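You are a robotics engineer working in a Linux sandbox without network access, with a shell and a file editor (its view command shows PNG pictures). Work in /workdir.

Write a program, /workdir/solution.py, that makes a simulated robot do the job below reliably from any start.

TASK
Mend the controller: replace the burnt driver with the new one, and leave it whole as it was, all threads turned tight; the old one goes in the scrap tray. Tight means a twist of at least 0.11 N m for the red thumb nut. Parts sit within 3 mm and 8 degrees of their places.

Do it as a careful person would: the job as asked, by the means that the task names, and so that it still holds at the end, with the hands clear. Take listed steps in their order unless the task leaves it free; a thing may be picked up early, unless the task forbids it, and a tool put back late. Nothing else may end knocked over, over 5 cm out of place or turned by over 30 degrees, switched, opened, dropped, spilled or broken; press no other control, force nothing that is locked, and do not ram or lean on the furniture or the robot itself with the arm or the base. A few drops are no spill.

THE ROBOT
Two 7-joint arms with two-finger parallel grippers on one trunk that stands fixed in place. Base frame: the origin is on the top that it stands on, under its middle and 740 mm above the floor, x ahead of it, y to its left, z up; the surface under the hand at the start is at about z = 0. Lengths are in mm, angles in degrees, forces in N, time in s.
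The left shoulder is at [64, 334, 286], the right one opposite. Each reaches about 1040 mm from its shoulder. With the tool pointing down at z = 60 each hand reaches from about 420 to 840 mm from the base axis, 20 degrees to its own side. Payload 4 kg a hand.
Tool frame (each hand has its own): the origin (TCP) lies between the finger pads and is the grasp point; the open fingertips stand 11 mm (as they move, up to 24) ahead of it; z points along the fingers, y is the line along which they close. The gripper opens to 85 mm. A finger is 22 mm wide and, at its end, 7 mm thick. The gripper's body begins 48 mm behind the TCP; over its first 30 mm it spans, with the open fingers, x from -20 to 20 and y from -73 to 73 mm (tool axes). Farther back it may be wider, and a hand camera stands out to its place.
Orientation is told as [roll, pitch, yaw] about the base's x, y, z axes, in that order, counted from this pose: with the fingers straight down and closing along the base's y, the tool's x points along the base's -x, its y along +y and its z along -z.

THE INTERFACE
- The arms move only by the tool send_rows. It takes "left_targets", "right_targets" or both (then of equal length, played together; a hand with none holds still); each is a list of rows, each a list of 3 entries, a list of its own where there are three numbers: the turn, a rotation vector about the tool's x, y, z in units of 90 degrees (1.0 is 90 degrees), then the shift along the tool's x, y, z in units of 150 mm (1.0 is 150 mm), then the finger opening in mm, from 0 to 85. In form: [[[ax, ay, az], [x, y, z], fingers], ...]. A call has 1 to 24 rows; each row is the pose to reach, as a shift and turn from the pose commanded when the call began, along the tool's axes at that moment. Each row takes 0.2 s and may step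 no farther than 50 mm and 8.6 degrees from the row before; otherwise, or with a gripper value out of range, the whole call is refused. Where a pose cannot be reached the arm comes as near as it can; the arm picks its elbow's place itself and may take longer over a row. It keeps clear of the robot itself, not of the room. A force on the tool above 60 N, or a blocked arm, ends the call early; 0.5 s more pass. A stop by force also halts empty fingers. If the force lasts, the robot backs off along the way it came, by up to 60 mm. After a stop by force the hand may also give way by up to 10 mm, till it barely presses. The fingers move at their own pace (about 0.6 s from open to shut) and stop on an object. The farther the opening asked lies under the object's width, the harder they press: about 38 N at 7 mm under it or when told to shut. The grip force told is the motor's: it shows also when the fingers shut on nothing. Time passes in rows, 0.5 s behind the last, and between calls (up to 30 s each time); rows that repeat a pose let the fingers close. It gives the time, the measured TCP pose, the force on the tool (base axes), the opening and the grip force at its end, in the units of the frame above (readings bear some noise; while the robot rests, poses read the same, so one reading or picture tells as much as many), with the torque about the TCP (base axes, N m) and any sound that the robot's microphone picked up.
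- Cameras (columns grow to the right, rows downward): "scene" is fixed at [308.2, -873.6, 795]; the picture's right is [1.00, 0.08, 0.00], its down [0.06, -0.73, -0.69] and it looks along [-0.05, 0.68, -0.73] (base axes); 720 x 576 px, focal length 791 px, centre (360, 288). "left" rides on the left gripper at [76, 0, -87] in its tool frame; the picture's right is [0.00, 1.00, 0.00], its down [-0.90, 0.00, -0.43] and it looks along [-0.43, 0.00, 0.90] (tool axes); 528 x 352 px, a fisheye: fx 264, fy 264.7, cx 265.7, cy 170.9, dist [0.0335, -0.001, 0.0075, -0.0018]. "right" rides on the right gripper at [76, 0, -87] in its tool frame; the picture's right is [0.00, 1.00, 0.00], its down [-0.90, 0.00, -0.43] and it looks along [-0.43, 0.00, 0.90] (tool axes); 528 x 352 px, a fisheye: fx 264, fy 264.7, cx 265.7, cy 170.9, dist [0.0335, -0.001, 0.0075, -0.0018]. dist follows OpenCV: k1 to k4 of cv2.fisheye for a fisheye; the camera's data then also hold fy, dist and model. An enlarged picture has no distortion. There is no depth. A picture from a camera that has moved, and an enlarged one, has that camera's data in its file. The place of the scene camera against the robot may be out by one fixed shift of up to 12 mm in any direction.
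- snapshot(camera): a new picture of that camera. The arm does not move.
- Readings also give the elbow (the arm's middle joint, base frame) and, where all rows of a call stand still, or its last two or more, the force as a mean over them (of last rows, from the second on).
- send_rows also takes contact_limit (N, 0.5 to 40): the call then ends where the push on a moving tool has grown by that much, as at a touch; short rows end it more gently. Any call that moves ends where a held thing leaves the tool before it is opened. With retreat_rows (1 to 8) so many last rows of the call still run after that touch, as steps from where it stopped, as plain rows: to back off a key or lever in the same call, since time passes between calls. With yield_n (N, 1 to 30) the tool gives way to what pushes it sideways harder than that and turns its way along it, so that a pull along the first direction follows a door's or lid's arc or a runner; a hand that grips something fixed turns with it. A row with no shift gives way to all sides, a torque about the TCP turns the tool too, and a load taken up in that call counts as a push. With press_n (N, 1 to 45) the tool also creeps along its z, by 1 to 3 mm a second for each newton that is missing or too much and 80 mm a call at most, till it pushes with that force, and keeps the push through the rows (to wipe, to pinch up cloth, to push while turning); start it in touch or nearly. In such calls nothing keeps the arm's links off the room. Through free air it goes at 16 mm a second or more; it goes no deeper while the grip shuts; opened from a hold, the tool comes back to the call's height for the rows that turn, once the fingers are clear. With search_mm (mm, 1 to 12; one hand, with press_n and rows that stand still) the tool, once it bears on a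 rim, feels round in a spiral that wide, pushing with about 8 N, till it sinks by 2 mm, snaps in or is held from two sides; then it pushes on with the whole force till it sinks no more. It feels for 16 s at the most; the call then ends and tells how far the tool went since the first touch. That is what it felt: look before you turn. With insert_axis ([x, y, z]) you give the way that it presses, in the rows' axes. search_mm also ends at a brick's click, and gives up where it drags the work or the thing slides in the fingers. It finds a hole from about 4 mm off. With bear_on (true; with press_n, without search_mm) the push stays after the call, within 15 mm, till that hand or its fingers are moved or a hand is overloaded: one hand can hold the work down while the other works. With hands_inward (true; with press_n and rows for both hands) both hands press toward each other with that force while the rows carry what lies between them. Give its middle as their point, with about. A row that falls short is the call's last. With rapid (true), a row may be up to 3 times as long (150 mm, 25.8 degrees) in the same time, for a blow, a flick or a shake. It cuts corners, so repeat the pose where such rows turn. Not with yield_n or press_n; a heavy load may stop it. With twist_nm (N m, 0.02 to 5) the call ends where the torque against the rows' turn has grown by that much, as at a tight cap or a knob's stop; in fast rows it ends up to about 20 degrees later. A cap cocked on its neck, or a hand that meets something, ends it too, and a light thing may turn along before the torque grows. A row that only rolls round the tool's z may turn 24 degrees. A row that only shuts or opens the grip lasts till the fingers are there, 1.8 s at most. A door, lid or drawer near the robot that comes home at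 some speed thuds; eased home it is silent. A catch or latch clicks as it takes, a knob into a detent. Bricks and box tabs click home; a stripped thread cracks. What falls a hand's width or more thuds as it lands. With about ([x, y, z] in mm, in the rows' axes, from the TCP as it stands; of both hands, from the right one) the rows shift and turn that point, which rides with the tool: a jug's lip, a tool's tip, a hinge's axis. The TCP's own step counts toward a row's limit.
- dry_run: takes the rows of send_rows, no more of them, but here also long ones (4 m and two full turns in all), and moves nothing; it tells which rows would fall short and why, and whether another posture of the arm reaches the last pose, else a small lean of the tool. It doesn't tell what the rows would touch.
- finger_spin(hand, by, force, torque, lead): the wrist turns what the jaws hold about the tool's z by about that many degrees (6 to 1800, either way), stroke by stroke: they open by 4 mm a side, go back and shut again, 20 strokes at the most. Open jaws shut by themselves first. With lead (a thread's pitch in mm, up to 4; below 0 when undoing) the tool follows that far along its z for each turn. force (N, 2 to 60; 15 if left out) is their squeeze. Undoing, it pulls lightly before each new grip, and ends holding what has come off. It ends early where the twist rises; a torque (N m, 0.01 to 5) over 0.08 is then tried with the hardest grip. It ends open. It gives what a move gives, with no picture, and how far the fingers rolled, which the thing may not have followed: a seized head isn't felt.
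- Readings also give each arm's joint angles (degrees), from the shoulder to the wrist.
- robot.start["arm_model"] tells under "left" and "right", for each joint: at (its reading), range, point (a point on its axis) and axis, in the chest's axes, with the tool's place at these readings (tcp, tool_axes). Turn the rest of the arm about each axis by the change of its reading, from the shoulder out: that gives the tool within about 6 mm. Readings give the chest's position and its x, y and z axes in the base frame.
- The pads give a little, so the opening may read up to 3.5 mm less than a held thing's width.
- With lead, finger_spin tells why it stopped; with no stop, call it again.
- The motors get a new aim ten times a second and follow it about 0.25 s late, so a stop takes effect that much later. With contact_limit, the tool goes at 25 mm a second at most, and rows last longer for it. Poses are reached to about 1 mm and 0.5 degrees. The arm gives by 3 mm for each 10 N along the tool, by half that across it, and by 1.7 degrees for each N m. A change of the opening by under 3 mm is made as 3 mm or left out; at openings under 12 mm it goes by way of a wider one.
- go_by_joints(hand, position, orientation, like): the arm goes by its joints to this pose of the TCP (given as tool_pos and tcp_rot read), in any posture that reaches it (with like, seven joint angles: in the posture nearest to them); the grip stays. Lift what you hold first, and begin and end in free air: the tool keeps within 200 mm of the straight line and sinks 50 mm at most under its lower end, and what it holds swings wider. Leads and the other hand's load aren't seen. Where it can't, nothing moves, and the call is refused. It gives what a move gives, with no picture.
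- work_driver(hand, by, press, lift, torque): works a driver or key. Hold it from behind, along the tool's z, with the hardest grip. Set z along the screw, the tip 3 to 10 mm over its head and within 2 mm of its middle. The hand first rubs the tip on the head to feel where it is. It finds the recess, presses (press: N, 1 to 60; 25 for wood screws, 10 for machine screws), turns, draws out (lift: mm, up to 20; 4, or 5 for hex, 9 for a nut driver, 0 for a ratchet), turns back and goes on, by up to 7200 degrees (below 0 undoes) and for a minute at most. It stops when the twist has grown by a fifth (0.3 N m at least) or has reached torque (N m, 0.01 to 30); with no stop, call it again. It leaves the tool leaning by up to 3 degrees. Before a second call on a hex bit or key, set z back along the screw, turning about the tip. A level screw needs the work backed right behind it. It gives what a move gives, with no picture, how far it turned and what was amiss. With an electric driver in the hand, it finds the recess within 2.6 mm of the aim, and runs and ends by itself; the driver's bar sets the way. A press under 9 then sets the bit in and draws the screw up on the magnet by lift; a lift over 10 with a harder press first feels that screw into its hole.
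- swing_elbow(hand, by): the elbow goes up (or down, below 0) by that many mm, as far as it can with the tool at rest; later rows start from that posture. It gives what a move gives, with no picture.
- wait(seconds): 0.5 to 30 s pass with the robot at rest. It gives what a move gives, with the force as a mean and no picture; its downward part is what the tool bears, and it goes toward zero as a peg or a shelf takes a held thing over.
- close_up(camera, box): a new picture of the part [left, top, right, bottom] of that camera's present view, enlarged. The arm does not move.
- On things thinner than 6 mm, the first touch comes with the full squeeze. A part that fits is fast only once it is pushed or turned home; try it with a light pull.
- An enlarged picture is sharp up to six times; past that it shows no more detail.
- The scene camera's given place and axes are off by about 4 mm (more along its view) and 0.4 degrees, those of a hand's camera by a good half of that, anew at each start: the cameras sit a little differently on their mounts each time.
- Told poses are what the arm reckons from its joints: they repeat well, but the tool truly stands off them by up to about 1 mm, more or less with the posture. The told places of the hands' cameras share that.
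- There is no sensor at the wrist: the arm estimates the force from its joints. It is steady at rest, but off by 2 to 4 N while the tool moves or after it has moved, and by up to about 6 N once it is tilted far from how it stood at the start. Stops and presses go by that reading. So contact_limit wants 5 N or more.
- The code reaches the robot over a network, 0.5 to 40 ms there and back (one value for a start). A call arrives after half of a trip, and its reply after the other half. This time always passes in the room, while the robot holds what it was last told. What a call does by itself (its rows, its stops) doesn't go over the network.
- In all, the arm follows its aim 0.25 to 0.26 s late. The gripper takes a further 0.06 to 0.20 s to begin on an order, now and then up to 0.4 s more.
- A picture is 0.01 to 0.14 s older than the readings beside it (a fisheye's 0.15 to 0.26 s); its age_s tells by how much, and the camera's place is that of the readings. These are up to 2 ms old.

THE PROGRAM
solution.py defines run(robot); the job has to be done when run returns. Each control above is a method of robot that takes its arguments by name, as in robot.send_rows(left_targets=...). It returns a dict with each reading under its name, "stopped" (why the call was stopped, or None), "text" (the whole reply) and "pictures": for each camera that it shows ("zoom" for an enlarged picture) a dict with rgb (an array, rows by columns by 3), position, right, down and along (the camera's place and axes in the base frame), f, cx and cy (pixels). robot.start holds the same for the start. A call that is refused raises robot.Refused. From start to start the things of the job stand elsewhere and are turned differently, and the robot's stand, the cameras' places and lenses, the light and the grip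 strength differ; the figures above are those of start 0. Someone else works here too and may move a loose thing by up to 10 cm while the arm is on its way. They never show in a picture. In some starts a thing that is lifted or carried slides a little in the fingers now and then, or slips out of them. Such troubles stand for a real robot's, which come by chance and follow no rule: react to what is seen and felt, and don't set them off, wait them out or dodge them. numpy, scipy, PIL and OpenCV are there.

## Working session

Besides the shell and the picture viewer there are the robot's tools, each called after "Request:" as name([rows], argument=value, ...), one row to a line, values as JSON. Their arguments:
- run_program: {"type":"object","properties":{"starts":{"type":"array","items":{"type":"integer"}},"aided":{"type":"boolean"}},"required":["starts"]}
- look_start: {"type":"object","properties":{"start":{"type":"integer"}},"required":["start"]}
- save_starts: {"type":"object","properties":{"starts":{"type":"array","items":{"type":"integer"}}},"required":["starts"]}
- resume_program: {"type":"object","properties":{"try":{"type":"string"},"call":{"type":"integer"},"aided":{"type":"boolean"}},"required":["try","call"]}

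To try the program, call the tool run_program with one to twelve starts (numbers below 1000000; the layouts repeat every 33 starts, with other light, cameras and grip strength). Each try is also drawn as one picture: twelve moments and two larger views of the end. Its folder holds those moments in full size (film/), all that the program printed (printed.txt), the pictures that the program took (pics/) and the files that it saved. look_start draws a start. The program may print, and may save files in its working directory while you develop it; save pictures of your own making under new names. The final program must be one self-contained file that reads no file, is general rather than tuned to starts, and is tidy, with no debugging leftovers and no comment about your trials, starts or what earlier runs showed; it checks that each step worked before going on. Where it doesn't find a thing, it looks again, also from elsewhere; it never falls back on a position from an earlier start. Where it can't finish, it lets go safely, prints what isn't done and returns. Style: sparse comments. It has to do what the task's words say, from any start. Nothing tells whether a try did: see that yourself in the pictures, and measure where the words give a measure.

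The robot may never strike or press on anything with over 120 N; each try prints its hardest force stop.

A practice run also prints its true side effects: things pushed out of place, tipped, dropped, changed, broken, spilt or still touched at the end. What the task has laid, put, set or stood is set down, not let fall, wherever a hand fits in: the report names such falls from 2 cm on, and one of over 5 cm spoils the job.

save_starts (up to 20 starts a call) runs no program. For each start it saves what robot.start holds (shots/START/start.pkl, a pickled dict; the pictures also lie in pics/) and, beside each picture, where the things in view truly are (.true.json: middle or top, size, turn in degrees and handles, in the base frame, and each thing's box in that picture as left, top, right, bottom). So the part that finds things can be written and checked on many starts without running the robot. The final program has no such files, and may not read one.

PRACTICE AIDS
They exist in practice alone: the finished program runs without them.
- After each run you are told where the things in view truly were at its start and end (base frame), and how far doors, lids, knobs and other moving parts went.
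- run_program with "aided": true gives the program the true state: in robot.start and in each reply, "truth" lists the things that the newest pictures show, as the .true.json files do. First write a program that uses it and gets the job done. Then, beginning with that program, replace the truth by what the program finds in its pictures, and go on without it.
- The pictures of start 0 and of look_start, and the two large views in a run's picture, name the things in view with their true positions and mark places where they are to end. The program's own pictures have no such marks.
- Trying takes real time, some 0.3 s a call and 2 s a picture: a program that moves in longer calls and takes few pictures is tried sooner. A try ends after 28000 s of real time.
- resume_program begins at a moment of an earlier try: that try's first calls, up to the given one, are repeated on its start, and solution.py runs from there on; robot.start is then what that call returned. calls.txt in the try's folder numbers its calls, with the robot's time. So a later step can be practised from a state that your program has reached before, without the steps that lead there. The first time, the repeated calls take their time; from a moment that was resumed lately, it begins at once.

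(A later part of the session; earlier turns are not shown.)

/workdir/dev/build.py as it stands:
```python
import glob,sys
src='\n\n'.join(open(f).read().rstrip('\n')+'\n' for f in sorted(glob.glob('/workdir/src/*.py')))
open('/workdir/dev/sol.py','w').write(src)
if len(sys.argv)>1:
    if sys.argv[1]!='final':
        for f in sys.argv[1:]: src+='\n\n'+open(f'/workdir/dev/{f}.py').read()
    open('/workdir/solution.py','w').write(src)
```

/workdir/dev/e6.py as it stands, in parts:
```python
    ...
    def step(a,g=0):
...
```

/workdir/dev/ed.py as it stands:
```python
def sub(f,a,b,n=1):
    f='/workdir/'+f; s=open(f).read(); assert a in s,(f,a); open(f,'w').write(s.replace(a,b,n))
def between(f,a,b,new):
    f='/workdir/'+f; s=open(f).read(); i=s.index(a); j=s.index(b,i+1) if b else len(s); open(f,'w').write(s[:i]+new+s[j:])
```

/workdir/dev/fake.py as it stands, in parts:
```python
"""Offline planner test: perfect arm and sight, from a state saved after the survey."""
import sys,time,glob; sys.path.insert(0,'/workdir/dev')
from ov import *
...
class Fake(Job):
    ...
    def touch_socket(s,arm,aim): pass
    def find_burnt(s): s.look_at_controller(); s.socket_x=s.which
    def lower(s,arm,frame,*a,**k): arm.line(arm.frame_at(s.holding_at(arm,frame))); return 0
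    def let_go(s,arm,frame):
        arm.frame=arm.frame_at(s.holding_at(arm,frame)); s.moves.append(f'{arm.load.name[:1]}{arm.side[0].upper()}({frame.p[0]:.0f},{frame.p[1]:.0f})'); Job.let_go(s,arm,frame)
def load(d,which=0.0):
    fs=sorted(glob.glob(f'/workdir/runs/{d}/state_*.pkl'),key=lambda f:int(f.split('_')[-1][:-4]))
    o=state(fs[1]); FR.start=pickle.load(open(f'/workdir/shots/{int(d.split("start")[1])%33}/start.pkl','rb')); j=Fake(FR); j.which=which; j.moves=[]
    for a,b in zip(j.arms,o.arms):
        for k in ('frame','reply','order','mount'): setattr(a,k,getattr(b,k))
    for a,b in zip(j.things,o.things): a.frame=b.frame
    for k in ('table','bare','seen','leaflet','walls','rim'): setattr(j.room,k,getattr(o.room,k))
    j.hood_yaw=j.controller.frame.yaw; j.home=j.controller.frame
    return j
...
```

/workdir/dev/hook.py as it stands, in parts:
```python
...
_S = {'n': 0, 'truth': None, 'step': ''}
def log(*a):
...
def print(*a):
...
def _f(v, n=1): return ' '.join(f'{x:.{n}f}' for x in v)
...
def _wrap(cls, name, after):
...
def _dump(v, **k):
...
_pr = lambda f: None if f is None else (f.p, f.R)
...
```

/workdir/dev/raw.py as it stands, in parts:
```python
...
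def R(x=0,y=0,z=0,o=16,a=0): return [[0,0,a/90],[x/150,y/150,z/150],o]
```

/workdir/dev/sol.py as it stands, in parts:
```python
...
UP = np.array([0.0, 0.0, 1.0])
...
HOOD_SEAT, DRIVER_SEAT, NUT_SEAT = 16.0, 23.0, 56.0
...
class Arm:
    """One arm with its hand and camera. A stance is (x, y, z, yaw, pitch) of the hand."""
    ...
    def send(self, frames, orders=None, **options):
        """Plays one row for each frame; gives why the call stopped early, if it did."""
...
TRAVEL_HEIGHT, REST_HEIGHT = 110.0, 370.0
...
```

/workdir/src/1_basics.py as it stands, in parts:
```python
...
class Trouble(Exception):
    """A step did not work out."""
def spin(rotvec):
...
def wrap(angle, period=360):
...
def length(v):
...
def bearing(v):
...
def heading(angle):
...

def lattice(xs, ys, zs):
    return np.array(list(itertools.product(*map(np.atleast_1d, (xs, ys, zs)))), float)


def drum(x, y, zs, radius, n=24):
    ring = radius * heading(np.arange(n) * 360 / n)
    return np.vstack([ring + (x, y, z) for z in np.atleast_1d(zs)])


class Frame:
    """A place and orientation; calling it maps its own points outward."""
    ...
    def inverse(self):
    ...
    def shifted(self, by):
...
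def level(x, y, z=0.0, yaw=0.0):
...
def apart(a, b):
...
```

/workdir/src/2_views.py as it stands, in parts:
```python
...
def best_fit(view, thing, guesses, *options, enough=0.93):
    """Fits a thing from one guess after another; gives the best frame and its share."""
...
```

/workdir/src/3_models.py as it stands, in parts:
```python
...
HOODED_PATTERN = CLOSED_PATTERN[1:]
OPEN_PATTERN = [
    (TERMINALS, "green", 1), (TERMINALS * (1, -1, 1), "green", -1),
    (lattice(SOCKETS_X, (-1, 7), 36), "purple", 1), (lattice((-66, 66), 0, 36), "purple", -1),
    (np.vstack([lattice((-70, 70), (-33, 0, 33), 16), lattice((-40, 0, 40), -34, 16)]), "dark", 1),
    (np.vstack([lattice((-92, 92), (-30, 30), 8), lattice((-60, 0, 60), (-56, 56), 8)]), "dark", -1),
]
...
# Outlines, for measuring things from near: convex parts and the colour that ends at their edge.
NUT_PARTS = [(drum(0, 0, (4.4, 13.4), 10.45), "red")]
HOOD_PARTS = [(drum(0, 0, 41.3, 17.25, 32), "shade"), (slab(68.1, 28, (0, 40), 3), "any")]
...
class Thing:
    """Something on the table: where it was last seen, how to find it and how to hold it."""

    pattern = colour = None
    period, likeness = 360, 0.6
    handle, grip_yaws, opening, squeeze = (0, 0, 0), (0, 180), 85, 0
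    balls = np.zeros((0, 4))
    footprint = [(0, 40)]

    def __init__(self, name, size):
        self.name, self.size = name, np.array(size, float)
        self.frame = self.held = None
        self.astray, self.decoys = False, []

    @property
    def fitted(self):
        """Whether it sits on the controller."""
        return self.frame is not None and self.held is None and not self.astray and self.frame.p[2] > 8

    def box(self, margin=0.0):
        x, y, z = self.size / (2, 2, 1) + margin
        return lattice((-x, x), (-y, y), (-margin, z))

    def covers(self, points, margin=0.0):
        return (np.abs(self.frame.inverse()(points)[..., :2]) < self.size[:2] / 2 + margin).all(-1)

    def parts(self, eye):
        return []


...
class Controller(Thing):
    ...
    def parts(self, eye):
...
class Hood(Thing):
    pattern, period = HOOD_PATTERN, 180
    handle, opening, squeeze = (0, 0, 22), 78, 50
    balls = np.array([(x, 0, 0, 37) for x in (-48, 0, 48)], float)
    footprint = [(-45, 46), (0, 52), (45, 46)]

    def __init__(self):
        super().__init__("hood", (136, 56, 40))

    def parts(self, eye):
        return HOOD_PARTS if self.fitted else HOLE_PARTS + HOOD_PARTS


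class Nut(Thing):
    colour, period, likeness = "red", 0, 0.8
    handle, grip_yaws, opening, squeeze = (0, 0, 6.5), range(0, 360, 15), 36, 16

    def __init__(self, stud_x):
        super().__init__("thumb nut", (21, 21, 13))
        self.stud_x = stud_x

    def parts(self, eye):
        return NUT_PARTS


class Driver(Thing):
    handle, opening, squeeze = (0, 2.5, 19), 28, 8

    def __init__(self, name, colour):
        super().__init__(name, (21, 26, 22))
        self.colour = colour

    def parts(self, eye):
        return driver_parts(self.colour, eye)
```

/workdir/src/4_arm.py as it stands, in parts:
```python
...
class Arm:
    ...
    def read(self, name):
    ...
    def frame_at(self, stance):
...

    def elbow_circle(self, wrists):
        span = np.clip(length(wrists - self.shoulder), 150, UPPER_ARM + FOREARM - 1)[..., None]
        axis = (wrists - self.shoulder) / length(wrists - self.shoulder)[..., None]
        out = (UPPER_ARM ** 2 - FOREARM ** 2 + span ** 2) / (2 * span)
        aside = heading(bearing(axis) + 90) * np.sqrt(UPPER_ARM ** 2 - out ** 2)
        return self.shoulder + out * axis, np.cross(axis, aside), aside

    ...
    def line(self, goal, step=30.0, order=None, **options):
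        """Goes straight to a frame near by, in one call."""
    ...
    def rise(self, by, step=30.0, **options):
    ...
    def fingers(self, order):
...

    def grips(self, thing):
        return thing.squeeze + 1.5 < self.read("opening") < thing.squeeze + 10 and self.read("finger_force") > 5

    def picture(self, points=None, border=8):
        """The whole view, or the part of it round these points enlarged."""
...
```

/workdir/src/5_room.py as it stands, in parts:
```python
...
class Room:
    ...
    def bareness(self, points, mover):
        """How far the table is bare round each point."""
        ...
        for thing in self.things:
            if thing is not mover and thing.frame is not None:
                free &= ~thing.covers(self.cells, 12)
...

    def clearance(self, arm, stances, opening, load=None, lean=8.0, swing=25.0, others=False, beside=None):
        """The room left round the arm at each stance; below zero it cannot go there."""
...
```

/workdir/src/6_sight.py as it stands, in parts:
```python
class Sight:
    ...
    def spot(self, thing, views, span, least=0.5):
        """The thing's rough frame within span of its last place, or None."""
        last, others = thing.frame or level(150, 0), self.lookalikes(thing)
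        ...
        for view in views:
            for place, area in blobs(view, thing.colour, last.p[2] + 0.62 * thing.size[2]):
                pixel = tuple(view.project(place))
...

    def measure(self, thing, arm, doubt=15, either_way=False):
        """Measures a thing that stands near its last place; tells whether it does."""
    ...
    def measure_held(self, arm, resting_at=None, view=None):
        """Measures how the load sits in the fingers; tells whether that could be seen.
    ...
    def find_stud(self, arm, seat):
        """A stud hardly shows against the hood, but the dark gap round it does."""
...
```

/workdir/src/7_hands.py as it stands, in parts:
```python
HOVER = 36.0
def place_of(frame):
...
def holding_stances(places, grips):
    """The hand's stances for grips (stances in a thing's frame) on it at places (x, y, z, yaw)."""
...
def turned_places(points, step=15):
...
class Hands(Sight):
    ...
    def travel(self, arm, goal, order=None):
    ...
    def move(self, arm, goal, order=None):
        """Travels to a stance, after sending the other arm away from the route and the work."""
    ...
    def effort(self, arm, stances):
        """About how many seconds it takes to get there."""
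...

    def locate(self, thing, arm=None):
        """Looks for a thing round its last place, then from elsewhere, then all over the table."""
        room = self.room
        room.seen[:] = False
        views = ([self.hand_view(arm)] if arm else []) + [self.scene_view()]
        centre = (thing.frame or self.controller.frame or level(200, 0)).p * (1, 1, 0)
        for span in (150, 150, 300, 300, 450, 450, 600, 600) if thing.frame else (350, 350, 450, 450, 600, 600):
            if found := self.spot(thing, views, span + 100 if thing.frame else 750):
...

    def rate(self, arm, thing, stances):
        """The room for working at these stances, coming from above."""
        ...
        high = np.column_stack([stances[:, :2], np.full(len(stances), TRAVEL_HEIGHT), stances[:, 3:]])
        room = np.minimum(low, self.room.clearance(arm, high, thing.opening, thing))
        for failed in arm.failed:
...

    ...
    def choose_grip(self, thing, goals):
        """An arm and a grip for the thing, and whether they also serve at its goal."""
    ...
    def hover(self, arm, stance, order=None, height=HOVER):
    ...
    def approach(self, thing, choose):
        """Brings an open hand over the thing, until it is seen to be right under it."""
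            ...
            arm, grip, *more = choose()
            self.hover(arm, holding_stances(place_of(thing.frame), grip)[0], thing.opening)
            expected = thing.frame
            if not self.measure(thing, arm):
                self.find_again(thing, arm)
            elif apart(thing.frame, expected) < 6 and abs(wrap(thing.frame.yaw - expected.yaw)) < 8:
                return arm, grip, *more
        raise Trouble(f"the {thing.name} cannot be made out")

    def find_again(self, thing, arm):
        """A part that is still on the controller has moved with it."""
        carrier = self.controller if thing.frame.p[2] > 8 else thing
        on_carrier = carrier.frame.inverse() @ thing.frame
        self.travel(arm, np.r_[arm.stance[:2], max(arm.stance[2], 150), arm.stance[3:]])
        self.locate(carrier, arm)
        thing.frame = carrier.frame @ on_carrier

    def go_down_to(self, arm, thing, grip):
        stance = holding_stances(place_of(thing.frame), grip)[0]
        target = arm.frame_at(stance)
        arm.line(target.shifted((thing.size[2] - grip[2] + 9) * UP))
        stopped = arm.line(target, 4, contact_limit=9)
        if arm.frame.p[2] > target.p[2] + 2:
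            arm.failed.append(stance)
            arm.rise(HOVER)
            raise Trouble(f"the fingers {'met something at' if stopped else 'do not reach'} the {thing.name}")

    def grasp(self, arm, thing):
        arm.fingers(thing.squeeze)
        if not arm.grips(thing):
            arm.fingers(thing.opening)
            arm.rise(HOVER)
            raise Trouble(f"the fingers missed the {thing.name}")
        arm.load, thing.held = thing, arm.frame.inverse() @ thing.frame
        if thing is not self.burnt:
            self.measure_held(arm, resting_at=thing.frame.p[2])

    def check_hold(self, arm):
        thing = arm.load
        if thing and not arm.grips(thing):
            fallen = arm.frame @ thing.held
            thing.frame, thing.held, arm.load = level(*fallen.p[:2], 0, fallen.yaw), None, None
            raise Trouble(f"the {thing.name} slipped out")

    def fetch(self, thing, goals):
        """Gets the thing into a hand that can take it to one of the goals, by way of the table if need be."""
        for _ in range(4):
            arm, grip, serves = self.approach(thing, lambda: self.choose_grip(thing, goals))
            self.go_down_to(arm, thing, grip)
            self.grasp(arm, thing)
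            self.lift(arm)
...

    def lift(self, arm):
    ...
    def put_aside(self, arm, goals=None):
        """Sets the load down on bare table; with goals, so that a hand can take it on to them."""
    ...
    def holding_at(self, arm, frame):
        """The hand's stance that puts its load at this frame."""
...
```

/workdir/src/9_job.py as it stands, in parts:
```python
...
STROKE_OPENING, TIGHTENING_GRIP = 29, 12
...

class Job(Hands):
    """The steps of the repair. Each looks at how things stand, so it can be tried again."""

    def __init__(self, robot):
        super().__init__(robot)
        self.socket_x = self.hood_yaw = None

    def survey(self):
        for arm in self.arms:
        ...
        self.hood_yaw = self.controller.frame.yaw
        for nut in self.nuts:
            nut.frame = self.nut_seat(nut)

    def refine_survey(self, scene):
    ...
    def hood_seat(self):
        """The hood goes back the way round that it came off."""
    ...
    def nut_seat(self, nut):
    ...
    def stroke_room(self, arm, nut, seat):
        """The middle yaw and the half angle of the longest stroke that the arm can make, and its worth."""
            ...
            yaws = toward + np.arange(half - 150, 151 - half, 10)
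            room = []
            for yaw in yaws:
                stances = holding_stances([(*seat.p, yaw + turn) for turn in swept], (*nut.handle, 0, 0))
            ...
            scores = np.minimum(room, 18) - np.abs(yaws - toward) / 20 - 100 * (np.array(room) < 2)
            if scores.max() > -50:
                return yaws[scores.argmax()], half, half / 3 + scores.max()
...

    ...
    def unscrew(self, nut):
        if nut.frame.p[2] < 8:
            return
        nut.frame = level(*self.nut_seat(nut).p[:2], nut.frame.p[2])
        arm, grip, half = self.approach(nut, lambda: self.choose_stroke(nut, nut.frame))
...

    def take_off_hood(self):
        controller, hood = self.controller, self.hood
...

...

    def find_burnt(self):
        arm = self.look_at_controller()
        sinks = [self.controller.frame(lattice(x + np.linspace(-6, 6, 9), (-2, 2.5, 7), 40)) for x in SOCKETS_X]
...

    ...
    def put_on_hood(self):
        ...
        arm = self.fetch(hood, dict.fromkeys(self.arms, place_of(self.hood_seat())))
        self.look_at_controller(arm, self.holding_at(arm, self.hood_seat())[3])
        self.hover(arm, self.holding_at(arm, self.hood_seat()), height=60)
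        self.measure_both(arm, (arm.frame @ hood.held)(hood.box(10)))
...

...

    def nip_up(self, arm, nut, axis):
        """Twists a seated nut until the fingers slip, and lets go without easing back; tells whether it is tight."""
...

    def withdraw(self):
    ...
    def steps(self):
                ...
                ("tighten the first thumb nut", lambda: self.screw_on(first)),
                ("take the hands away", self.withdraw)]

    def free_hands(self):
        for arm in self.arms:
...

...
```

```bash
cd /workdir && cat > src/8_rescue.py <<'EOF'
PITCH_RANGE = (-42, 50)


class Rescue(Hands):
    """Picks up a part that has fallen, however it lies, and stands it upright on bare table."""

    def inspect(self, thing):
        """Looks from above and from aslant to find how high the thing lies, then how it is turned."""
        rough, views = thing.frame, []
        arm, stances = self.viewpoints(self.arms, rough.p, [[(76, 0), (-45, 0)]])
        for stance in stances:
            self.move(arm, stance, 85)
            views.append(arm.picture(np.vstack([level(*rough.p[:2], z)(thing.box(12)) for z in (0, 56)])))
        sightings = []
        for z in range(-8, 64, 4):
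            thing.frame = level(*rough.p[:2], z, rough.yaw)
            above, aslant = (self.spot(thing, [view], 60, least=0.2) for view in views)
            if above and aslant:
                sightings.append((apart(above, aslant), above))
        thing.frame = rough
        if not sightings:
            return False
        middle = min(sightings, key=lambda sighting: sighting[0])[1] @ Frame(thing.middle)
        guesses = [middle @ Frame((0, 0, 0), spin(yaw * UP) @ spin(tip)) @ Frame(-thing.middle)
                   for tip in thing.tips for yaw in thing.yaws]
        frame, share = best_fit(views[1], thing, guesses, (4, 4, 2, 10, 10, 12), enough=0.97)
        if share > 0.6:
            thing.frame = frame
        return share > 0.6

    def tipped_grips(self, thing):
        """Stances that grip a tipped thing so that pitching the hand rights it, and the pitch that would."""
        frame = thing.frame
        centre = frame(thing.middle)
        floor = max(frame(np.vstack([points for points, _ in thing.parts(-UP)]))[:, 2].min(), 0)
        across = heading(np.array(thing.grip_axes)) @ frame.R.T
        for axis in across[np.abs(across[:, 2]) < np.abs(across[:, 2]).min() + 0.1]:
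            yaw = bearing(axis) - 90
            tipped = np.degrees(np.arctan2(frame.R[:, 2] @ heading(yaw), frame.R[2, 2]))
            pitch = np.clip(tipped if abs(tipped) < 30 else tipped * 0.56, *PITCH_RANGE)
            sine, cosine = np.sin(np.radians(pitch)), np.cos(np.radians(pitch))
            x, y, z = centre - 7 * sine * heading(yaw) - 4 * cosine * UP
            yield np.array([x, y, max(z, floor + 1.5 + 4 * cosine + 11 * abs(sine)), yaw, pitch]), pitch - tipped

    def turn_up(self, thing):
        choices = [(min(self.rate(arm, thing, stance[None])[0], 18) - self.effort(arm, stance[None])[0] / 3,
                    arm, stance, pitch) for stance, pitch in self.tipped_grips(thing) for arm in self.arms]
        _, arm, stance, pitch = max(choices, key=lambda choice: choice[0])
        opening = min(thing.size[1] * 1.2 + 18, 85)
        self.hover(arm, stance, opening, height=1.5 * thing.size[2] + 15)
        self.descend(arm, thing, stance, thing.size[2] + 9)
        self.grasp(arm, thing, opening)
        self.lift(arm)
        centre = thing.held(thing.middle)
        thing.held = Frame(centre, spin((0, -np.clip(pitch, *PITCH_RANGE), 0))) @ Frame(-thing.middle - 4 * UP)
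        self.put_aside(arm)

    def retrieve(self, thing):
        for _ in range(6):
            self.locate(thing, min(self.arms, key=lambda arm: apart(arm.frame, thing.frame)))
            if not self.inspect(thing):
                thing.decoys.append(thing.frame)
            elif thing.frame.tilt < 10 and thing.frame.p[2] < 6 and not self.tray.covers(thing.frame.p):
                thing.frame, thing.astray = level(*thing.frame.p[:2], 0, thing.frame.yaw), False
                return
            else:
                self.turn_up(thing)
        raise Trouble(f"the {thing.name} cannot be stood up again")
EOF
cat > /tmp/e4.py <<'EOF'
import sys; sys.path.insert(0,'/workdir/dev')
from ed import *
H='src/7_hands.py'; J='src/9_job.py'; M='src/3_models.py'
sub(M,'''        self.astray, self.decoys''','''        self.middle = 0.6 * self.size * UP
        self.astray, self.decoys''')
sub('src/6_sight.py','last.p[2] + 0.62 * thing.size[2]','last.p[2] + thing.middle[2]')
sub(M,'''    footprint = [(-45, 46), (0, 52), (45, 46)]
''','''    footprint = [(-45, 46), (0, 52), (45, 46)]
    tips, yaws, grip_axes = lattice((0, -15, 15, -30, 30), (0, -12, 12, -24, 24), 0), [0], (90, 270)
''')
sub(M,'''range(0, 360, 15), 36, 16
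''','''range(0, 360, 15), 36, 16
    tips, grip_axes = lattice((0, 41, 90, 180), 0, 0), range(0, 360, 5)
''')
sub(M,'''(0, 2.5, 19), 28, 8
''','''(0, 2.5, 19), 28, 8
    tips = np.vstack([lattice((0, -80, 80, -106, 106, 135, 180), 0, 0), lattice(0, (-72, 72, -106, 106), 0)])
''')
sub(M,'''    footprint = [(0, 40)]
''','''    footprint = [(0, 40)]
    tips, yaws, grip_axes = (), range(0, 360, 20), range(0, 360, 90)
''')
sub(M,'''        return NUT_PARTS
''','''        if not self.astray:
            return [KNURL]
        return [(drum(0, 0, 0, 2.6), "shade"), HUB, KNURL] if eye[2] < 0 else [(drum(0, 0, 13.4, 2.6), "shade"), KNURL, HUB]
''')
sub(M,'NUT_PARTS = [(drum(0, 0, (4.4, 13.4), 10.45), "red")]','KNURL, HUB = (drum(0, 0, (4.4, 13.4), 10.45), "red"), (drum(0, 0, (0, 4.4), 6.5), "red")')
sub('src/4_arm.py','< thing.squeeze + 10 and','< thing.size[1] + 4 and')
between(H,'            if not self.measure(thing, arm):','            elif apart(thing.frame, expected) < 6','''            if not self.measure(thing, arm):
                self.find_again(thing, arm)
                if apart(thing.frame, expected) < 12:
                    arm.failed.append(stance)
                    if not thing.fitted:
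                        thing.astray = True
                        break
''')
sub(H,'''            self.hover(arm, holding_stances(place_of(thing.frame), grip)[0], thing.opening)
            expected = thing.frame
''','''            expected, stance = thing.frame, holding_stances(place_of(thing.frame), grip)[0]
            self.hover(arm, stance, thing.opening)
''')
between(H,'    def find_again(','    def fetch(','''    def find_again(self, thing, arm):
        sought, before = self.controller if thing.fitted else thing, self.controller.frame
        self.locate(sought, arm)
        self.carry_fitted(self.controller.frame @ before.inverse())

    def carry_fitted(self, motion):
        """What sits on the controller moves with it."""
        for thing in self.things:
            if thing.fitted:
                thing.frame = motion @ thing.frame

    def descend(self, arm, thing, stance, start):
        target = arm.frame_at(stance)
        stopped = arm.line(target.shifted(start * UP)) or arm.line(target, 4, contact_limit=9)
        if arm.frame.p[2] > target.p[2] + 2:
            arm.failed.append(stance)
            arm.rise(HOVER)
            raise Trouble(f"the fingers {'met something at' if stopped else 'do not reach'} the {thing.name}")

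    def go_down_to(self, arm, thing, grip):
        self.descend(arm, thing, holding_stances(place_of(thing.frame), grip)[0], thing.size[2] - grip[2] + 9)

    def grasp(self, arm, thing):
        opening = arm.order
        arm.fingers(thing.squeeze)
        if not arm.grips(thing):
            arm.fingers(opening)
            arm.rise(HOVER)
            raise Trouble(f"the fingers missed the {thing.name}")
        arm.load, thing.held = thing, arm.frame.inverse() @ thing.frame
        if thing is not self.burnt and not thing.astray:
            self.measure_held(arm, resting_at=thing.frame.p[2])

    def check_hold(self, arm):
        thing = arm.load
        if thing and not arm.grips(thing):
            fallen = arm.frame @ thing.held
            thing.frame, thing.held, thing.astray, arm.load = level(*fallen.p[:2], 0, fallen.yaw), None, True, None
            raise Trouble(f"the {thing.name} slipped out")

''')
sub('src/8_rescue.py','self.grasp(arm, thing, opening)','self.grasp(arm, thing)')
sub('src/8_rescue.py','''        opening = min(thing.size[1] * 1.2 + 18, 85)
        self.hover(arm, stance, opening, height''','''        self.hover(arm, stance, min(thing.size[1] * 1.2 + 18, 85), height''')
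sub(H,'''        room.seen[:] = False
''','''        room.seen[:] = False
        if arm and arm.frame.p[2] < TRAVEL_HEIGHT - 5:
            self.travel(arm, np.r_[arm.stance[:2], TRAVEL_HEIGHT, arm.stance[3:]])
''')
sub(H,'''        arm.fingers(thing.opening)
        thing.frame, thing.held, arm.load = frame''','''        arm.fingers(max(thing.opening, arm.read("opening") + 12))
        thing.frame, thing.held, arm.load = frame''')
sub(H,'''    def locate(self''','''    def viewpoints(self, arms, point, tours, yaw=None):
        """An arm and the stances of one tour, a list of offsets from the point along the hand's axes."""
        choices = []
        for arm, tour in itertools.product(arms, tours):
            stances = [holding_stances(turned_places(point * (1, 1, 0)), (*xy, TRAVEL_HEIGHT, 0, 0)) for xy in tour]
            room = np.min([self.room.clearance(arm, one, 85, arm.load, lean=5) for one in stances], 0)
            cost = self.effort(arm, stances[0]) + 10 * arm.has_failed(stances[0])
            cost += 0 if yaw is None else np.abs(wrap(stances[0][:, 3] - yaw)) / 12
            choices += zip(np.minimum(room, 15) - cost, itertools.repeat(arm), zip(*stances))
        return max(choices, key=lambda choice: choice[0])[1:]

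    def locate(self''')
between(H,'        room = np.minimum(low,','    def grips(','''        return np.minimum(low, self.room.clearance(arm, high, thing.opening, thing)) - 30 * arm.has_failed(stances)

''')
sub('src/4_arm.py','''    def elbow_circle(''','''    def has_failed(self, stances):
        """How often the hand has had trouble at about these stances."""
        return sum((length(stances[:, :2] - one[:2]) < 20) & (np.abs(wrap(stances[:, 3] - one[3])) < 40)
                   for one in self.failed)

    def elbow_circle(''')
between(J,'    def take_off_hood(','    def find_burnt(','''    def grip_hood(self):
        hood = self.hood
        arm, grip, _ = self.approach(hood, lambda: self.choose_grip(hood, None))
        self.controller.frame = hood.frame.shifted(-HOOD_SEAT * UP)
        self.go_down_to(arm, hood, grip)
        self.grasp(arm, hood)
        return arm

    def slide(self, shift):
        """Draws the controller over the table by its hood."""
        arm = self.grip_hood()
        start = arm.frame
        arm.line(start.shifted(shift), 4, contact_limit=25)
        motion = level(*(arm.frame.p - start.p)[:2])
        self.let_go(arm, self.hood.frame)
        self.carry_fitted(motion)
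        self.controller.frame, self.slid = motion @ self.controller.frame, self.slid + motion.p

    def make_room(self):
        """Slides the controller a little if it stands where a nut cannot be turned."""
        def worth(shift):
            return min(max(self.stroke_room(arm, nut, self.nut_seat(nut).shifted(shift))[2] for arm in self.arms)
                       for nut in self.nuts) - length(shift) / 2

        if np.isinf(worth(0 * UP)):
            outline = self.controller.frame(lattice(np.linspace(-78, 78, 5), (-42, 0, 42), 0))
            shifts = [far * heading(angle) for far in (35, 50, 70) for angle in range(0, 360, 30)]
            shifts = [shift for shift in shifts if self.room.bareness(outline + shift, self.controller).min() > 8]
            if shifts:
                self.slide(max(shifts, key=worth))

    def slide_back(self):
        if length(self.slid) > 20:
            self.slide(-self.slid * (1 - 12 / length(self.slid)))

    def take_off_hood(self):
        self.controller.pattern = HOODED_PATTERN
        if self.hood.fitted:
            arm = self.grip_hood()
            self.lift(arm)
            self.put_aside(arm)
        self.controller.pattern = OPEN_PATTERN

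    def look_at_controller(self, arms, tours, yaw=None):
        for _ in range(5):
            arm, (stance,) = self.viewpoints(arms, self.controller.frame.p, tours, yaw)
            self.move(arm, stance, None if arm.load else 85)
            # Only the open controller shows which way round it stands.
            if self.measure(self.controller, arm, either_way=self.socket_x is None):
                return arm
            arm.failed.append(stance)
            self.locate(self.controller, arm)
        raise Trouble("the controller cannot be made out")

''')
sub(J,'arm = self.look_at_controller()','arm = self.look_at_controller(self.arms, [[(45, 0)]])')
sub(J,'''        self.look_at_controller(arm, self.holding_at(arm, self.hood_seat())[3])
''','''        known = self.controller.frame
        self.look_at_controller([arm], [[(35, -115)], [(35, 115)]], self.holding_at(arm, self.hood_seat())[3])
        if apart(known, self.controller.frame) < 9 and abs(wrap(known.yaw - self.controller.frame.yaw)) < 3:
            self.controller.frame = known
''')
sub(J,'''        self.socket_x = self.hood_yaw = None
''','''        self.socket_x = self.hood_yaw = None
        self.slid = np.zeros(3)
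''')
sub(J,'''        for nut in self.nuts:
            nut.frame = self.nut_seat(nut)
''','''        self.hood.frame = self.hood_seat()
        for nut in self.nuts:
            nut.frame = self.nut_seat(nut)
''')
sub(J,'''        if nut.frame.p[2] < 8:
            return
''','''        if not nut.fitted:
            return
        self.make_room()
''')
sub(J,'''        if nut.frame.p[2] < 8:
            arm = self.choose''','''        self.make_room()
        if not nut.fitted:
            arm = self.choose''')
sub(J,'''                ("take the hands away"''','''                ("slide the controller back", self.slide_back),
                ("take the hands away"''')
between(J,'    def free_hands(',None,'''    def tidy_up(self):
        """After trouble: sets down what is held and picks up what has fallen."""
        for arm in self.arms:
            self.check_hold(arm)
            if arm.load:
                self.put_aside(arm)
        for thing in self.things:
            if thing.astray:
                thing.decoys = []
                self.retrieve(thing)

    def attempt(self, name, step):
        for arm in self.arms:
            arm.failed = []
        for _ in range(6):
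            try:
                self.tidy_up()
                step()
                return True
            except (Trouble, self.robot.Refused) as trouble:
                print(f"{name}: {trouble}")
        return False

    def give_up(self):
        """Eases any load down where it is, lets go and takes the hands away."""
        try:
            for arm in self.arms:
                if arm.load:
                    while arm.frame.p[2] > 5 and not arm.rise(-min(arm.frame.p[2] - 4, 70), 3, contact_limit=8):
                        pass
                    self.let_go(arm, arm.frame @ arm.load.held)
                elif arm.read("finger_force") > 5:
                    arm.fingers(min(arm.read("opening") + 12, 85))
            self.withdraw()
        except (Trouble, self.robot.Refused) as trouble:
            print(f"letting go: {trouble}")


def run(robot):
    job = Job(robot)
    steps = job.steps()
    while steps and job.attempt(*steps[0]):
        steps.pop(0)
    if steps:
        job.give_up()
    print("Not done: " + "; ".join(name for name, _ in steps) if steps else "The controller is mended.")
''')
sub('dev/fake.py','s.look_at_controller();','s.look_at_controller(s.arms,[[(45,0)]]);')
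sub('dev/fake.py','j.home=j.controller.frame','j.hood.frame=j.hood_seat()')
sub('dev/fake.py','''        arm.frame=arm.frame_at(s.holding_at(arm,frame)); s.moves''','''        s.moves''')
sub('dev/fake.py',"{frame.p[0]:.0f},{frame.p[1]:.0f}","{arm.frame.p[0]:.0f},{arm.frame.p[1]:.0f}")
EOF
python3 /tmp/e4.py && python3 dev/build.py && cd dev && (python3 fake.py 024_start1 024_start28 > /tmp/a.txt 2>&1 & python3 fake.py 024_start32 024_start31 > /tmp/b.txt 2>&1; wait; tail -n 8 /tmp/a.txt /tmp/b.txt)
```

```text
==> /tmp/a.txt <==
    start = level(*self.find_stud(arm, self.nut_seat(nut)) + (*aim, THREAD_LENGTH), arm.stance[3])
                   ~~~~~~~~~~~~~~^^^^^^^^^^^^^^^^^^^^^^^^^
  File "/workdir/dev/sol.py", line 986, in find_stud
    view = arm.picture(seat(lattice((-15, 15), (-15, 15), 0)))
  File "/workdir/dev/sol.py", line 702, in picture
    view = View(self.robot.close_up(camera=self.side, box=box)["pictures"]["zoom"], camera)
                ^^^^^^^^^^^^^^^^^^^
AttributeError: type object 'FR' has no attribute 'close_up'

==> /tmp/b.txt <==
    start = level(*self.find_stud(arm, self.nut_seat(nut)) + (*aim, THREAD_LENGTH), arm.stance[3])
                   ~~~~~~~~~~~~~~^^^^^^^^^^^^^^^^^^^^^^^^^
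  File "/workdir/dev/sol.py", line 986, in find_stud
    view = arm.picture(seat(lattice((-15, 15), (-15, 15), 0)))
  File "/workdir/dev/sol.py", line 702, in picture
    view = View(self.robot.close_up(camera=self.side, box=box)["pictures"]["zoom"], camera)
                ^^^^^^^^^^^^^^^^^^^
AttributeError: type object 'FR' has no attribute 'close_up'
```

```bash
cd /workdir && python3 - <<'EOF'
import sys; sys.path.insert(0,'/workdir/dev')
from ed import *
sub('src/9_job.py','''        hood = self.hood
        arm, grip, _ = self.approach(hood''','''        hood = self.hood
        hood.frame = self.hood_seat()
        arm, grip, _ = self.approach(hood''')
sub('dev/fake.py','''    def nip_up(''','''    def find_stud(s,arm,seat): return seat.p
    def holds_fast(s,*a): return True
    def nip_up(''')
EOF
python3 dev/build.py && cd dev && (python3 fake.py 024_start1 024_start28 > /tmp/a.txt 2>&1 & python3 fake.py 024_start32 024_start31 > /tmp/b.txt 2>&1; wait; tail -n 8 /tmp/a.txt /tmp/b.txt)
```

```text
==> /tmp/a.txt <==
024_start1 FAIL take off the first thumb nut: neither hand has room to turn a thumb nut 
024_start28 ok 431s cpu 12 tL(276,-126) tR(168,18) hR(420,-288) bR(306,-251) nR(128,-89) hR(128,-92)

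==> /tmp/b.txt <==
024_start32 FAIL take off the second thumb nut: neither hand has room to turn a thumb nut tR(6,180)
024_start31 ok 451s cpu 14 tR(384,306) tL(438,414) hL(384,594) bL(293,254) bR(170,143) nL(302,415) hL(304,414)
```

```bash
cd /workdir/dev && cat > t18.py <<'EOF'
from fake import *
for d in ('024_start1','024_start32'):
    j=load(d); r=j.room; outline = j.controller.frame(lattice(np.linspace(-78, 78, 5), (-42, 0, 42), 0))
    for far in (25,35,50):
        print(far,[round(float(r.bareness(outline+far*heading(a),j.controller).min())) for a in range(0,360,30)])
        print('  ',[round(float(max(-99,min(max(j.stroke_room(arm, nut, j.nut_seat(nut).shifted(far*heading(a)))[2] for arm in j.arms) for nut in j.nuts)))) for a in range(0,360,30)])
EOF
time python3 t18.py
```

```text
25 [0, 0, 0, 0, 0, 0, 0, 0, 0, 0, 0, 0]
   [-99, 9, 15, 15, 10, -99, -99, -99, -99, -99, -99, -99]
35 [0, 0, 0, 0, 0, 0, 0, 0, 0, 0, 0, 0]
   [-99, 14, 21, 21, 16, -99, -99, -99, -99, -99, -99, -99]
50 [0, 0, 0, 0, 0, 0, 0, 0, 0, 0, 0, 0]
   [11, 26, 26, 22, 17, 15, -99, -99, -99, -99, -99, -99]
25 [0, 0, 0, 0, 0, 0, 0, 0, 0, 0, 0, 0]
   [-99, -99, -99, -99, -99, -99, -99, -99, -99, 10, 14, 12]
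35 [0, 0, 0, 0, 0, 0, 0, 0, 0, 0, 0, 0]
   [13, -99, -99, -99, -99, -99, -99, -99, -99, 17, 23, 18]
50 [0, 0, 0, 0, 0, 0, 0, 0, 0, 0, 0, 0]
   [23, -99, -99, -99, -99, -99, -99, -99, 13, 23, 36, 34]
real	1m0.685s
user	1m0.780s
sys	0m0.068s
```

```bash
cd /workdir && python3 - <<'EOF'
import sys; sys.path.insert(0,'/workdir/dev')
from ed import *
sub('src/5_room.py','if thing is not mover and thing.frame is not None:','if thing is not mover and thing.frame is not None and not thing.fitted:')
between('src/9_job.py','            room = []\n','            if scores.max() > -50','''            places = lattice(*seat.p, np.add.outer(yaws, swept).ravel())
            stances, swings = holding_stances(places, (*nut.handle, 0, 0)), np.tile(0.8 * np.abs(swept) + 10, len(yaws))
            room = self.room.clearance(arm, stances, STROKE_OPENING, lean=2.5, swing=swings).reshape(-1, 9).min(1)
            room = np.minimum(room, self.rate(arm, nut, stances[4::9]))
            scores = np.minimum(room, 18) - np.abs(yaws - toward) / 20 - 100 * (room < 2)
''')
between('src/1_basics.py','def lattice(','def drum(','''def lattice(*axes):
    return np.array(list(itertools.product(*map(np.atleast_1d, axes))), float)


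''')
EOF
python3 dev/build.py && cd dev && (python3 fake.py 024_start1  > /tmp/a.txt 2>&1 & python3 fake.py 024_start32  > /tmp/b.txt 2>&1; wait; tail -n 8 /tmp/a.txt /tmp/b.txt); ls ../runs/024_start24/state* | tr '\n' ' '
```

```text
==> /tmp/a.txt <==
024_start1 ok 475s cpu 12 hL(88,-124) tL(204,-126) tL(-30,-162) hL(222,-270) bL(179,50) nR(241,-52) nL(86,-123) hL(88,-124) hL(88,-146)

==> /tmp/b.txt <==
024_start32 ok 415s cpu 9 hR(132,150) tR(6,144) tR(222,306) hR(312,0) bR(268,159) nR(130,150) hR(132,150) hR(121,170)
../runs/024_start24/state_0.pkl ../runs/024_start24/state_103.pkl ../runs/024_start24/state_116.pkl ../runs/024_start24/state_12.pkl ../runs/024_start24/state_120.pkl ../runs/024_start24/state_134.pkl ../runs/024_start24/state_161.pkl ../runs/024_start24/state_183.pkl ../runs/024_start24/state_257.pkl ../runs/024_start24/state_336.pkl ../runs/024_start24/state_54.pkl 
```

```bash
cd /workdir && cat >> dev/hook.py <<'EOF'
_wrap(Arm, 'picture', lambda v, *a: _S.update(pics=_S.get('pics', [])[-1:] + [v]))
def _insp(r, s, t):
    c = t.frame(t.size * UP / 2); v = _S['pics'][-1]
    tt = sorted([x for x in v.truth or [] if 'centre' in x and x['name'].split()[-1] == t.name.split()[-1]], key=lambda x: length(x['centre'] - c))
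    log('   INSPECT', t.name, r, _f(c), f'tilt {t.frame.tilt:.0f} yaw {t.frame.yaw:.0f} share {getattr(v, "best", 0):.2f}', *([f"true {_f(tt[0]['centre'], 0)} tilt {tt[0]['tilt']} yaw {tt[0]['yaw']}"] if tt else []))
    for v in _S['pics']: _dump(v, kind='insp' + t.name.split()[0], frame=_pr(t.frame), ok=r)
_wrap(Rescue, 'inspect', _insp)
EOF
sed -i 's/^class Job(Hands)/class Job(Rescue)/' src/9_job.py
cat > dev/drops.py <<'EOF'
def _steps(s):
    rng = np.random.default_rng(int(abs(s.arms[0].frame.p[0]) * 10)); thing = s.nuts[0] if rng.random() < NUT_SHARE else s.spare
    def drop():
        arm = s.fetch(thing, None); st = arm.stance
        s.travel(arm, st + (0, 0, rng.uniform(35, 80), 0, rng.uniform(-40, 50)))
        arm.fingers(45); arm.send([arm.frame] * 3)
        try: s.check_hold(arm)
        except Trouble: pass
    return [('survey', s.survey)] + [('off', lambda: s.unscrew(thing))] * (thing is not s.spare) + [('drop', drop)] * 6 + [('end', lambda: 0)]
Job.steps = _steps
NUT_SHARE = 0.5
EOF
python3 - <<'EOF'
import pickle,numpy as np,sys
sys.path.insert(0,'/workdir/dev'); from sol import *
for n in (2,4,5,7,8,9,10,11,13,14,24,29):
    class R: start=pickle.load(open(f'/workdir/shots/{n}/start.pkl','rb'))
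    print(n,np.random.default_rng(int(abs(Arm(R,'left').frame.p[0])*10)).random()<.5,end='; ')
EOF
python3 dev/build.py hook drops
```

```text
2 True; 4 True; 5 False; 7 False; 8 False; 9 True; 10 False; 11 False; 13 False; 14 True; 24 True; 29 False; 
```

Request:
run_program(starts=[2,4,24,5,8,29], aided=true)

```text
start 2: the program ran to its end; ended at 839 s after 444 calls; force stops 0; side effects: none; picture: runs/026_start2/film.png
truly, at the start (base frame, mm): plotter controller middle [297.0, 413.0, 33.0], turned -115.0 degrees; fan hood middle [297.0, 413.0, 36.0], turned -115.0 degrees; driver middle [250.0, 174.0, 11.0], turned -141.0 degrees; red thumb nut middle [321.0, 463.0, 63.0], turned -115.0 degrees; red thumb nut middle [273.0, 362.0, 63.0], turned -115.0 degrees; scrap tray top [156.0, 125.0, 4.0], turned 115.0 degrees; leaflet middle [388.0, 79.0, 133.0], turned -130.0 degrees; scrap tray middle [156.0, 125.0, 14.0], turned 115.0 degrees
truly, at the end (base frame, mm): plotter controller middle [297.0, 412.0, 33.0], turned -115.0 degrees; fan hood middle [297.0, 412.0, 36.0], turned -115.0 degrees; driver middle [250.0, 174.0, 11.0], turned -141.0 degrees; red thumb nut middle [321.0, 463.0, 63.0], turned -115.0 degrees; red thumb nut middle [383.0, 343.0, 7.0], turned 88.0 degrees; scrap tray top [156.0, 125.0, 4.0], turned 115.0 degrees; leaflet middle [399.0, 68.0, 133.0], turned -134.0 degrees
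drop: the right arm does not get there
drop: the thumb nut cannot be stood up again
drop: the thumb nut slipped out
drop: the thumb nut cannot be stood up again
drop: the thumb nut finds no footing there
drop: the thumb nut finds no footing there
drop: the thumb nut finds no footing there
Not done: drop; drop; drop; drop; drop; end

start 4: the program ran to its end; ended at 365 s after 218 calls; force stops 0; side effects: none; picture: runs/026_start4/film.png
truly, at the start (base frame, mm): plotter controller middle [132.0, 133.0, 33.0], turned -163.0 degrees; fan hood middle [132.0, 133.0, 36.0], turned -163.0 degrees; driver middle [157.0, 38.0, 11.0], turned 28.0 degrees; red thumb nut middle [186.0, 149.0, 63.0], turned -163.0 degrees; red thumb nut middle [79.0, 117.0, 63.0], turned -163.0 degrees; scrap tray top [225.0, -75.0, 4.0], turned -90.0 degrees; leaflet middle [472.0, 164.0, 133.0], turned -77.0 degrees; scrap tray middle [225.0, -75.0, 14.0], turned -90.0 degrees
truly, at the end (base frame, mm): plotter controller middle [134.0, 130.0, 33.0], turned -160.0 degrees; fan hood middle [134.0, 130.0, 36.0], turned -160.0 degrees; driver middle [157.0, 38.0, 11.0], turned 28.0 degrees; red thumb nut middle [187.0, 149.0, 63.0], turned -160.0 degrees; red thumb nut middle [294.0, 89.0, 7.0], turned 33.0 degrees; scrap tray top [225.0, -75.0, 4.0], turned -90.0 degrees; scrap tray middle [225.0, -75.0, 14.0], turned -90.0 degrees; spares holder middle [95.0, -65.0, 6.0], turned -90.0 degrees; leaflet middle [472.0, 164.0, 133.0], turned -77.0 degrees
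drop: the thumb nut finds no footing there
drop: the thumb nut finds no footing there
drop: the thumb nut finds no footing there
drop: the thumb nut finds no footing there
drop: the thumb nut finds no footing there
drop: the thumb nut finds no footing there
Not done: drop; drop; end

start 24: the program ran to its end; ended at 334 s after 239 calls; force stops 0; side effects: none; picture: runs/026_start24/film.png
truly, at the start (base frame, mm): plotter controller middle [194.0, -109.0, 33.0], turned -46.0 degrees; fan hood middle [194.0, -109.0, 36.0], turned -46.0 degrees; driver middle [312.0, -574.0, 11.0], turned 58.0 degrees; red thumb nut middle [155.0, -69.0, 63.0], turned -46.0 degrees; red thumb nut middle [233.0, -150.0, 63.0], turned -46.0 degrees; scrap tray top [238.0, -320.0, 4.0], turned -109.0 degrees; leaflet middle [334.0, 7.0, 133.0], turned -46.0 degrees; spares holder middle [325.0, -474.0, 6.0], turned -45.0 degrees; scrap tray middle [238.0, -320.0, 14.0], turned -109.0 degrees
truly, at the end (base frame, mm): plotter controller middle [193.0, -109.0, 33.0], turned -45.0 degrees; fan hood middle [193.0, -109.0, 36.0], turned -45.0 degrees; driver middle [312.0, -574.0, 11.0], turned 58.0 degrees; red thumb nut middle [203.0, -252.0, 7.0], turned 33.0 degrees; red thumb nut middle [232.0, -149.0, 63.0], turned -45.0 degrees; scrap tray top [238.0, -320.0, 4.0], turned -109.0 degrees; leaflet middle [334.0, 7.0, 133.0], turned -46.0 degrees
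drop: the thumb nut is nowhere to be seen
drop: the thumb nut is nowhere to be seen
drop: the thumb nut is nowhere to be seen
drop: the thumb nut is nowhere to be seen
drop: the thumb nut is nowhere to be seen
drop: the thumb nut is nowhere to be seen
Not done: drop; drop; drop; drop; drop; end

start 5: the program ran to its end; ended at 195 s after 138 calls; force stops 0; side effects: none; picture: runs/026_start5/film.png
truly, at the start (base frame, mm): plotter controller middle [325.0, 297.0, 33.0], turned -75.0 degrees; fan hood middle [325.0, 297.0, 36.0], turned -75.0 degrees; driver middle [238.0, 149.0, 11.0], turned -130.0 degrees; red thumb nut middle [311.0, 352.0, 63.0], turned -75.0 degrees; red thumb nut middle [339.0, 243.0, 63.0], turned -75.0 degrees; scrap tray top [128.0, 111.0, 4.0], turned -76.0 degrees; leaflet middle [468.0, 80.0, 133.0], turned -137.0 degrees; scrap tray middle [128.0, 111.0, 14.0], turned -76.0 degrees
truly, at the end (base frame, mm): plotter controller middle [325.0, 297.0, 33.0], turned -75.0 degrees; fan hood middle [325.0, 297.0, 36.0], turned -75.0 degrees; driver middle [186.0, 270.0, 10.0], turned -59.0 degrees; red thumb nut middle [311.0, 352.0, 63.0], turned -75.0 degrees; red thumb nut middle [339.0, 243.0, 63.0], turned -75.0 degrees; scrap tray top [128.0, 111.0, 4.0], turned -76.0 degrees; scrap tray middle [128.0, 111.0, 14.0], turned -76.0 degrees; spares holder middle [21.0, 170.0, 6.0], turned -135.0 degrees
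drop: the new driver finds no footing there
drop: the new driver finds no footing there
drop: the new driver finds no footing there
drop: the new driver finds no footing there
drop: the new driver finds no footing there
drop: the new driver finds no footing there
Not done: drop; drop; drop; drop; end

start 8: the program ran to its end; ended at 225 s after 148 calls; force stops 0; side effects: none; picture: runs/026_start8/film.png
truly, at the start (base frame, mm): plotter controller middle [143.0, -44.0, 33.0], turned 104.0 degrees; fan hood middle [143.0, -44.0, 36.0], turned 104.0 degrees; driver middle [225.0, 201.0, 11.0], turned -91.0 degrees; red thumb nut middle [156.0, -98.0, 63.0], turned 104.0 degrees; red thumb nut middle [129.0, 10.0, 63.0], turned 104.0 degrees; scrap tray top [55.0, 150.0, 4.0], turned 2.0 degrees; spares holder middle [155.0, 215.0, 6.0], turned 90.0 degrees
truly, at the end (base frame, mm): plotter controller middle [143.0, -44.0, 33.0], turned 104.0 degrees; fan hood middle [143.0, -44.0, 36.0], turned 104.0 degrees; driver middle [224.0, -52.0, 10.0], turned 116.0 degrees; red thumb nut middle [156.0, -98.0, 63.0], turned 104.0 degrees; red thumb nut middle [129.0, 10.0, 63.0], turned 104.0 degrees; scrap tray top [55.0, 150.0, 4.0], turned 2.0 degrees; scrap tray middle [55.0, 150.0, 14.0], turned 2.0 degrees; spares holder middle [155.0, 215.0, 6.0], turned 90.0 degrees
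drop: the fingers met something at the new driver
drop: the fingers met something at the new driver
drop: the fingers met something at the new driver
drop: the fingers met something at the new driver
drop: the fingers met something at the new driver
drop: the fingers met something at the new driver
Not done: drop; drop; drop; drop; end

start 29: the program ran to its end; ended at 245 s after 157 calls; force stops 0; side effects: none; picture: runs/026_start29/film.png
truly, at the start (base frame, mm): plotter controller middle [153.0, -121.0, 33.0], turned -92.0 degrees; fan hood middle [153.0, -121.0, 36.0], turned -92.0 degrees; driver middle [432.0, -516.0, 11.0], turned 11.0 degrees; red thumb nut middle [154.0, -65.0, 63.0], turned -92.0 degrees; red thumb nut middle [151.0, -177.0, 63.0], turned -92.0 degrees; scrap tray top [356.0, -282.0, 4.0], turned -78.0 degrees; leaflet middle [440.0, -73.0, 133.0], turned -47.0 degrees; spares holder middle [325.0, -474.0, 6.0], turned -45.0 degrees; scrap tray middle [356.0, -282.0, 14.0], turned -78.0 degrees
truly, at the end (base frame, mm): plotter controller middle [153.0, -121.0, 33.0], turned -92.0 degrees; fan hood middle [153.0, -121.0, 36.0], turned -92.0 degrees; driver middle [291.0, -141.0, 10.0], turned -44.0 degrees; red thumb nut middle [154.0, -65.0, 63.0], turned -92.0 degrees; red thumb nut middle [151.0, -177.0, 63.0], turned -92.0 degrees; scrap tray top [356.0, -282.0, 4.0], turned -78.0 degrees; leaflet middle [440.0, -73.0, 133.0], turned -47.0 degrees; scrap tray middle [356.0, -282.0, 14.0], turned -78.0 degrees
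drop: the fingers met something at the new driver
drop: the fingers met something at the new driver
drop: the fingers met something at the new driver
drop: the fingers met something at the new driver
drop: the fingers met something at the new driver
drop: the new driver finds no footing there
Not done: drop; drop; drop; drop; end
```

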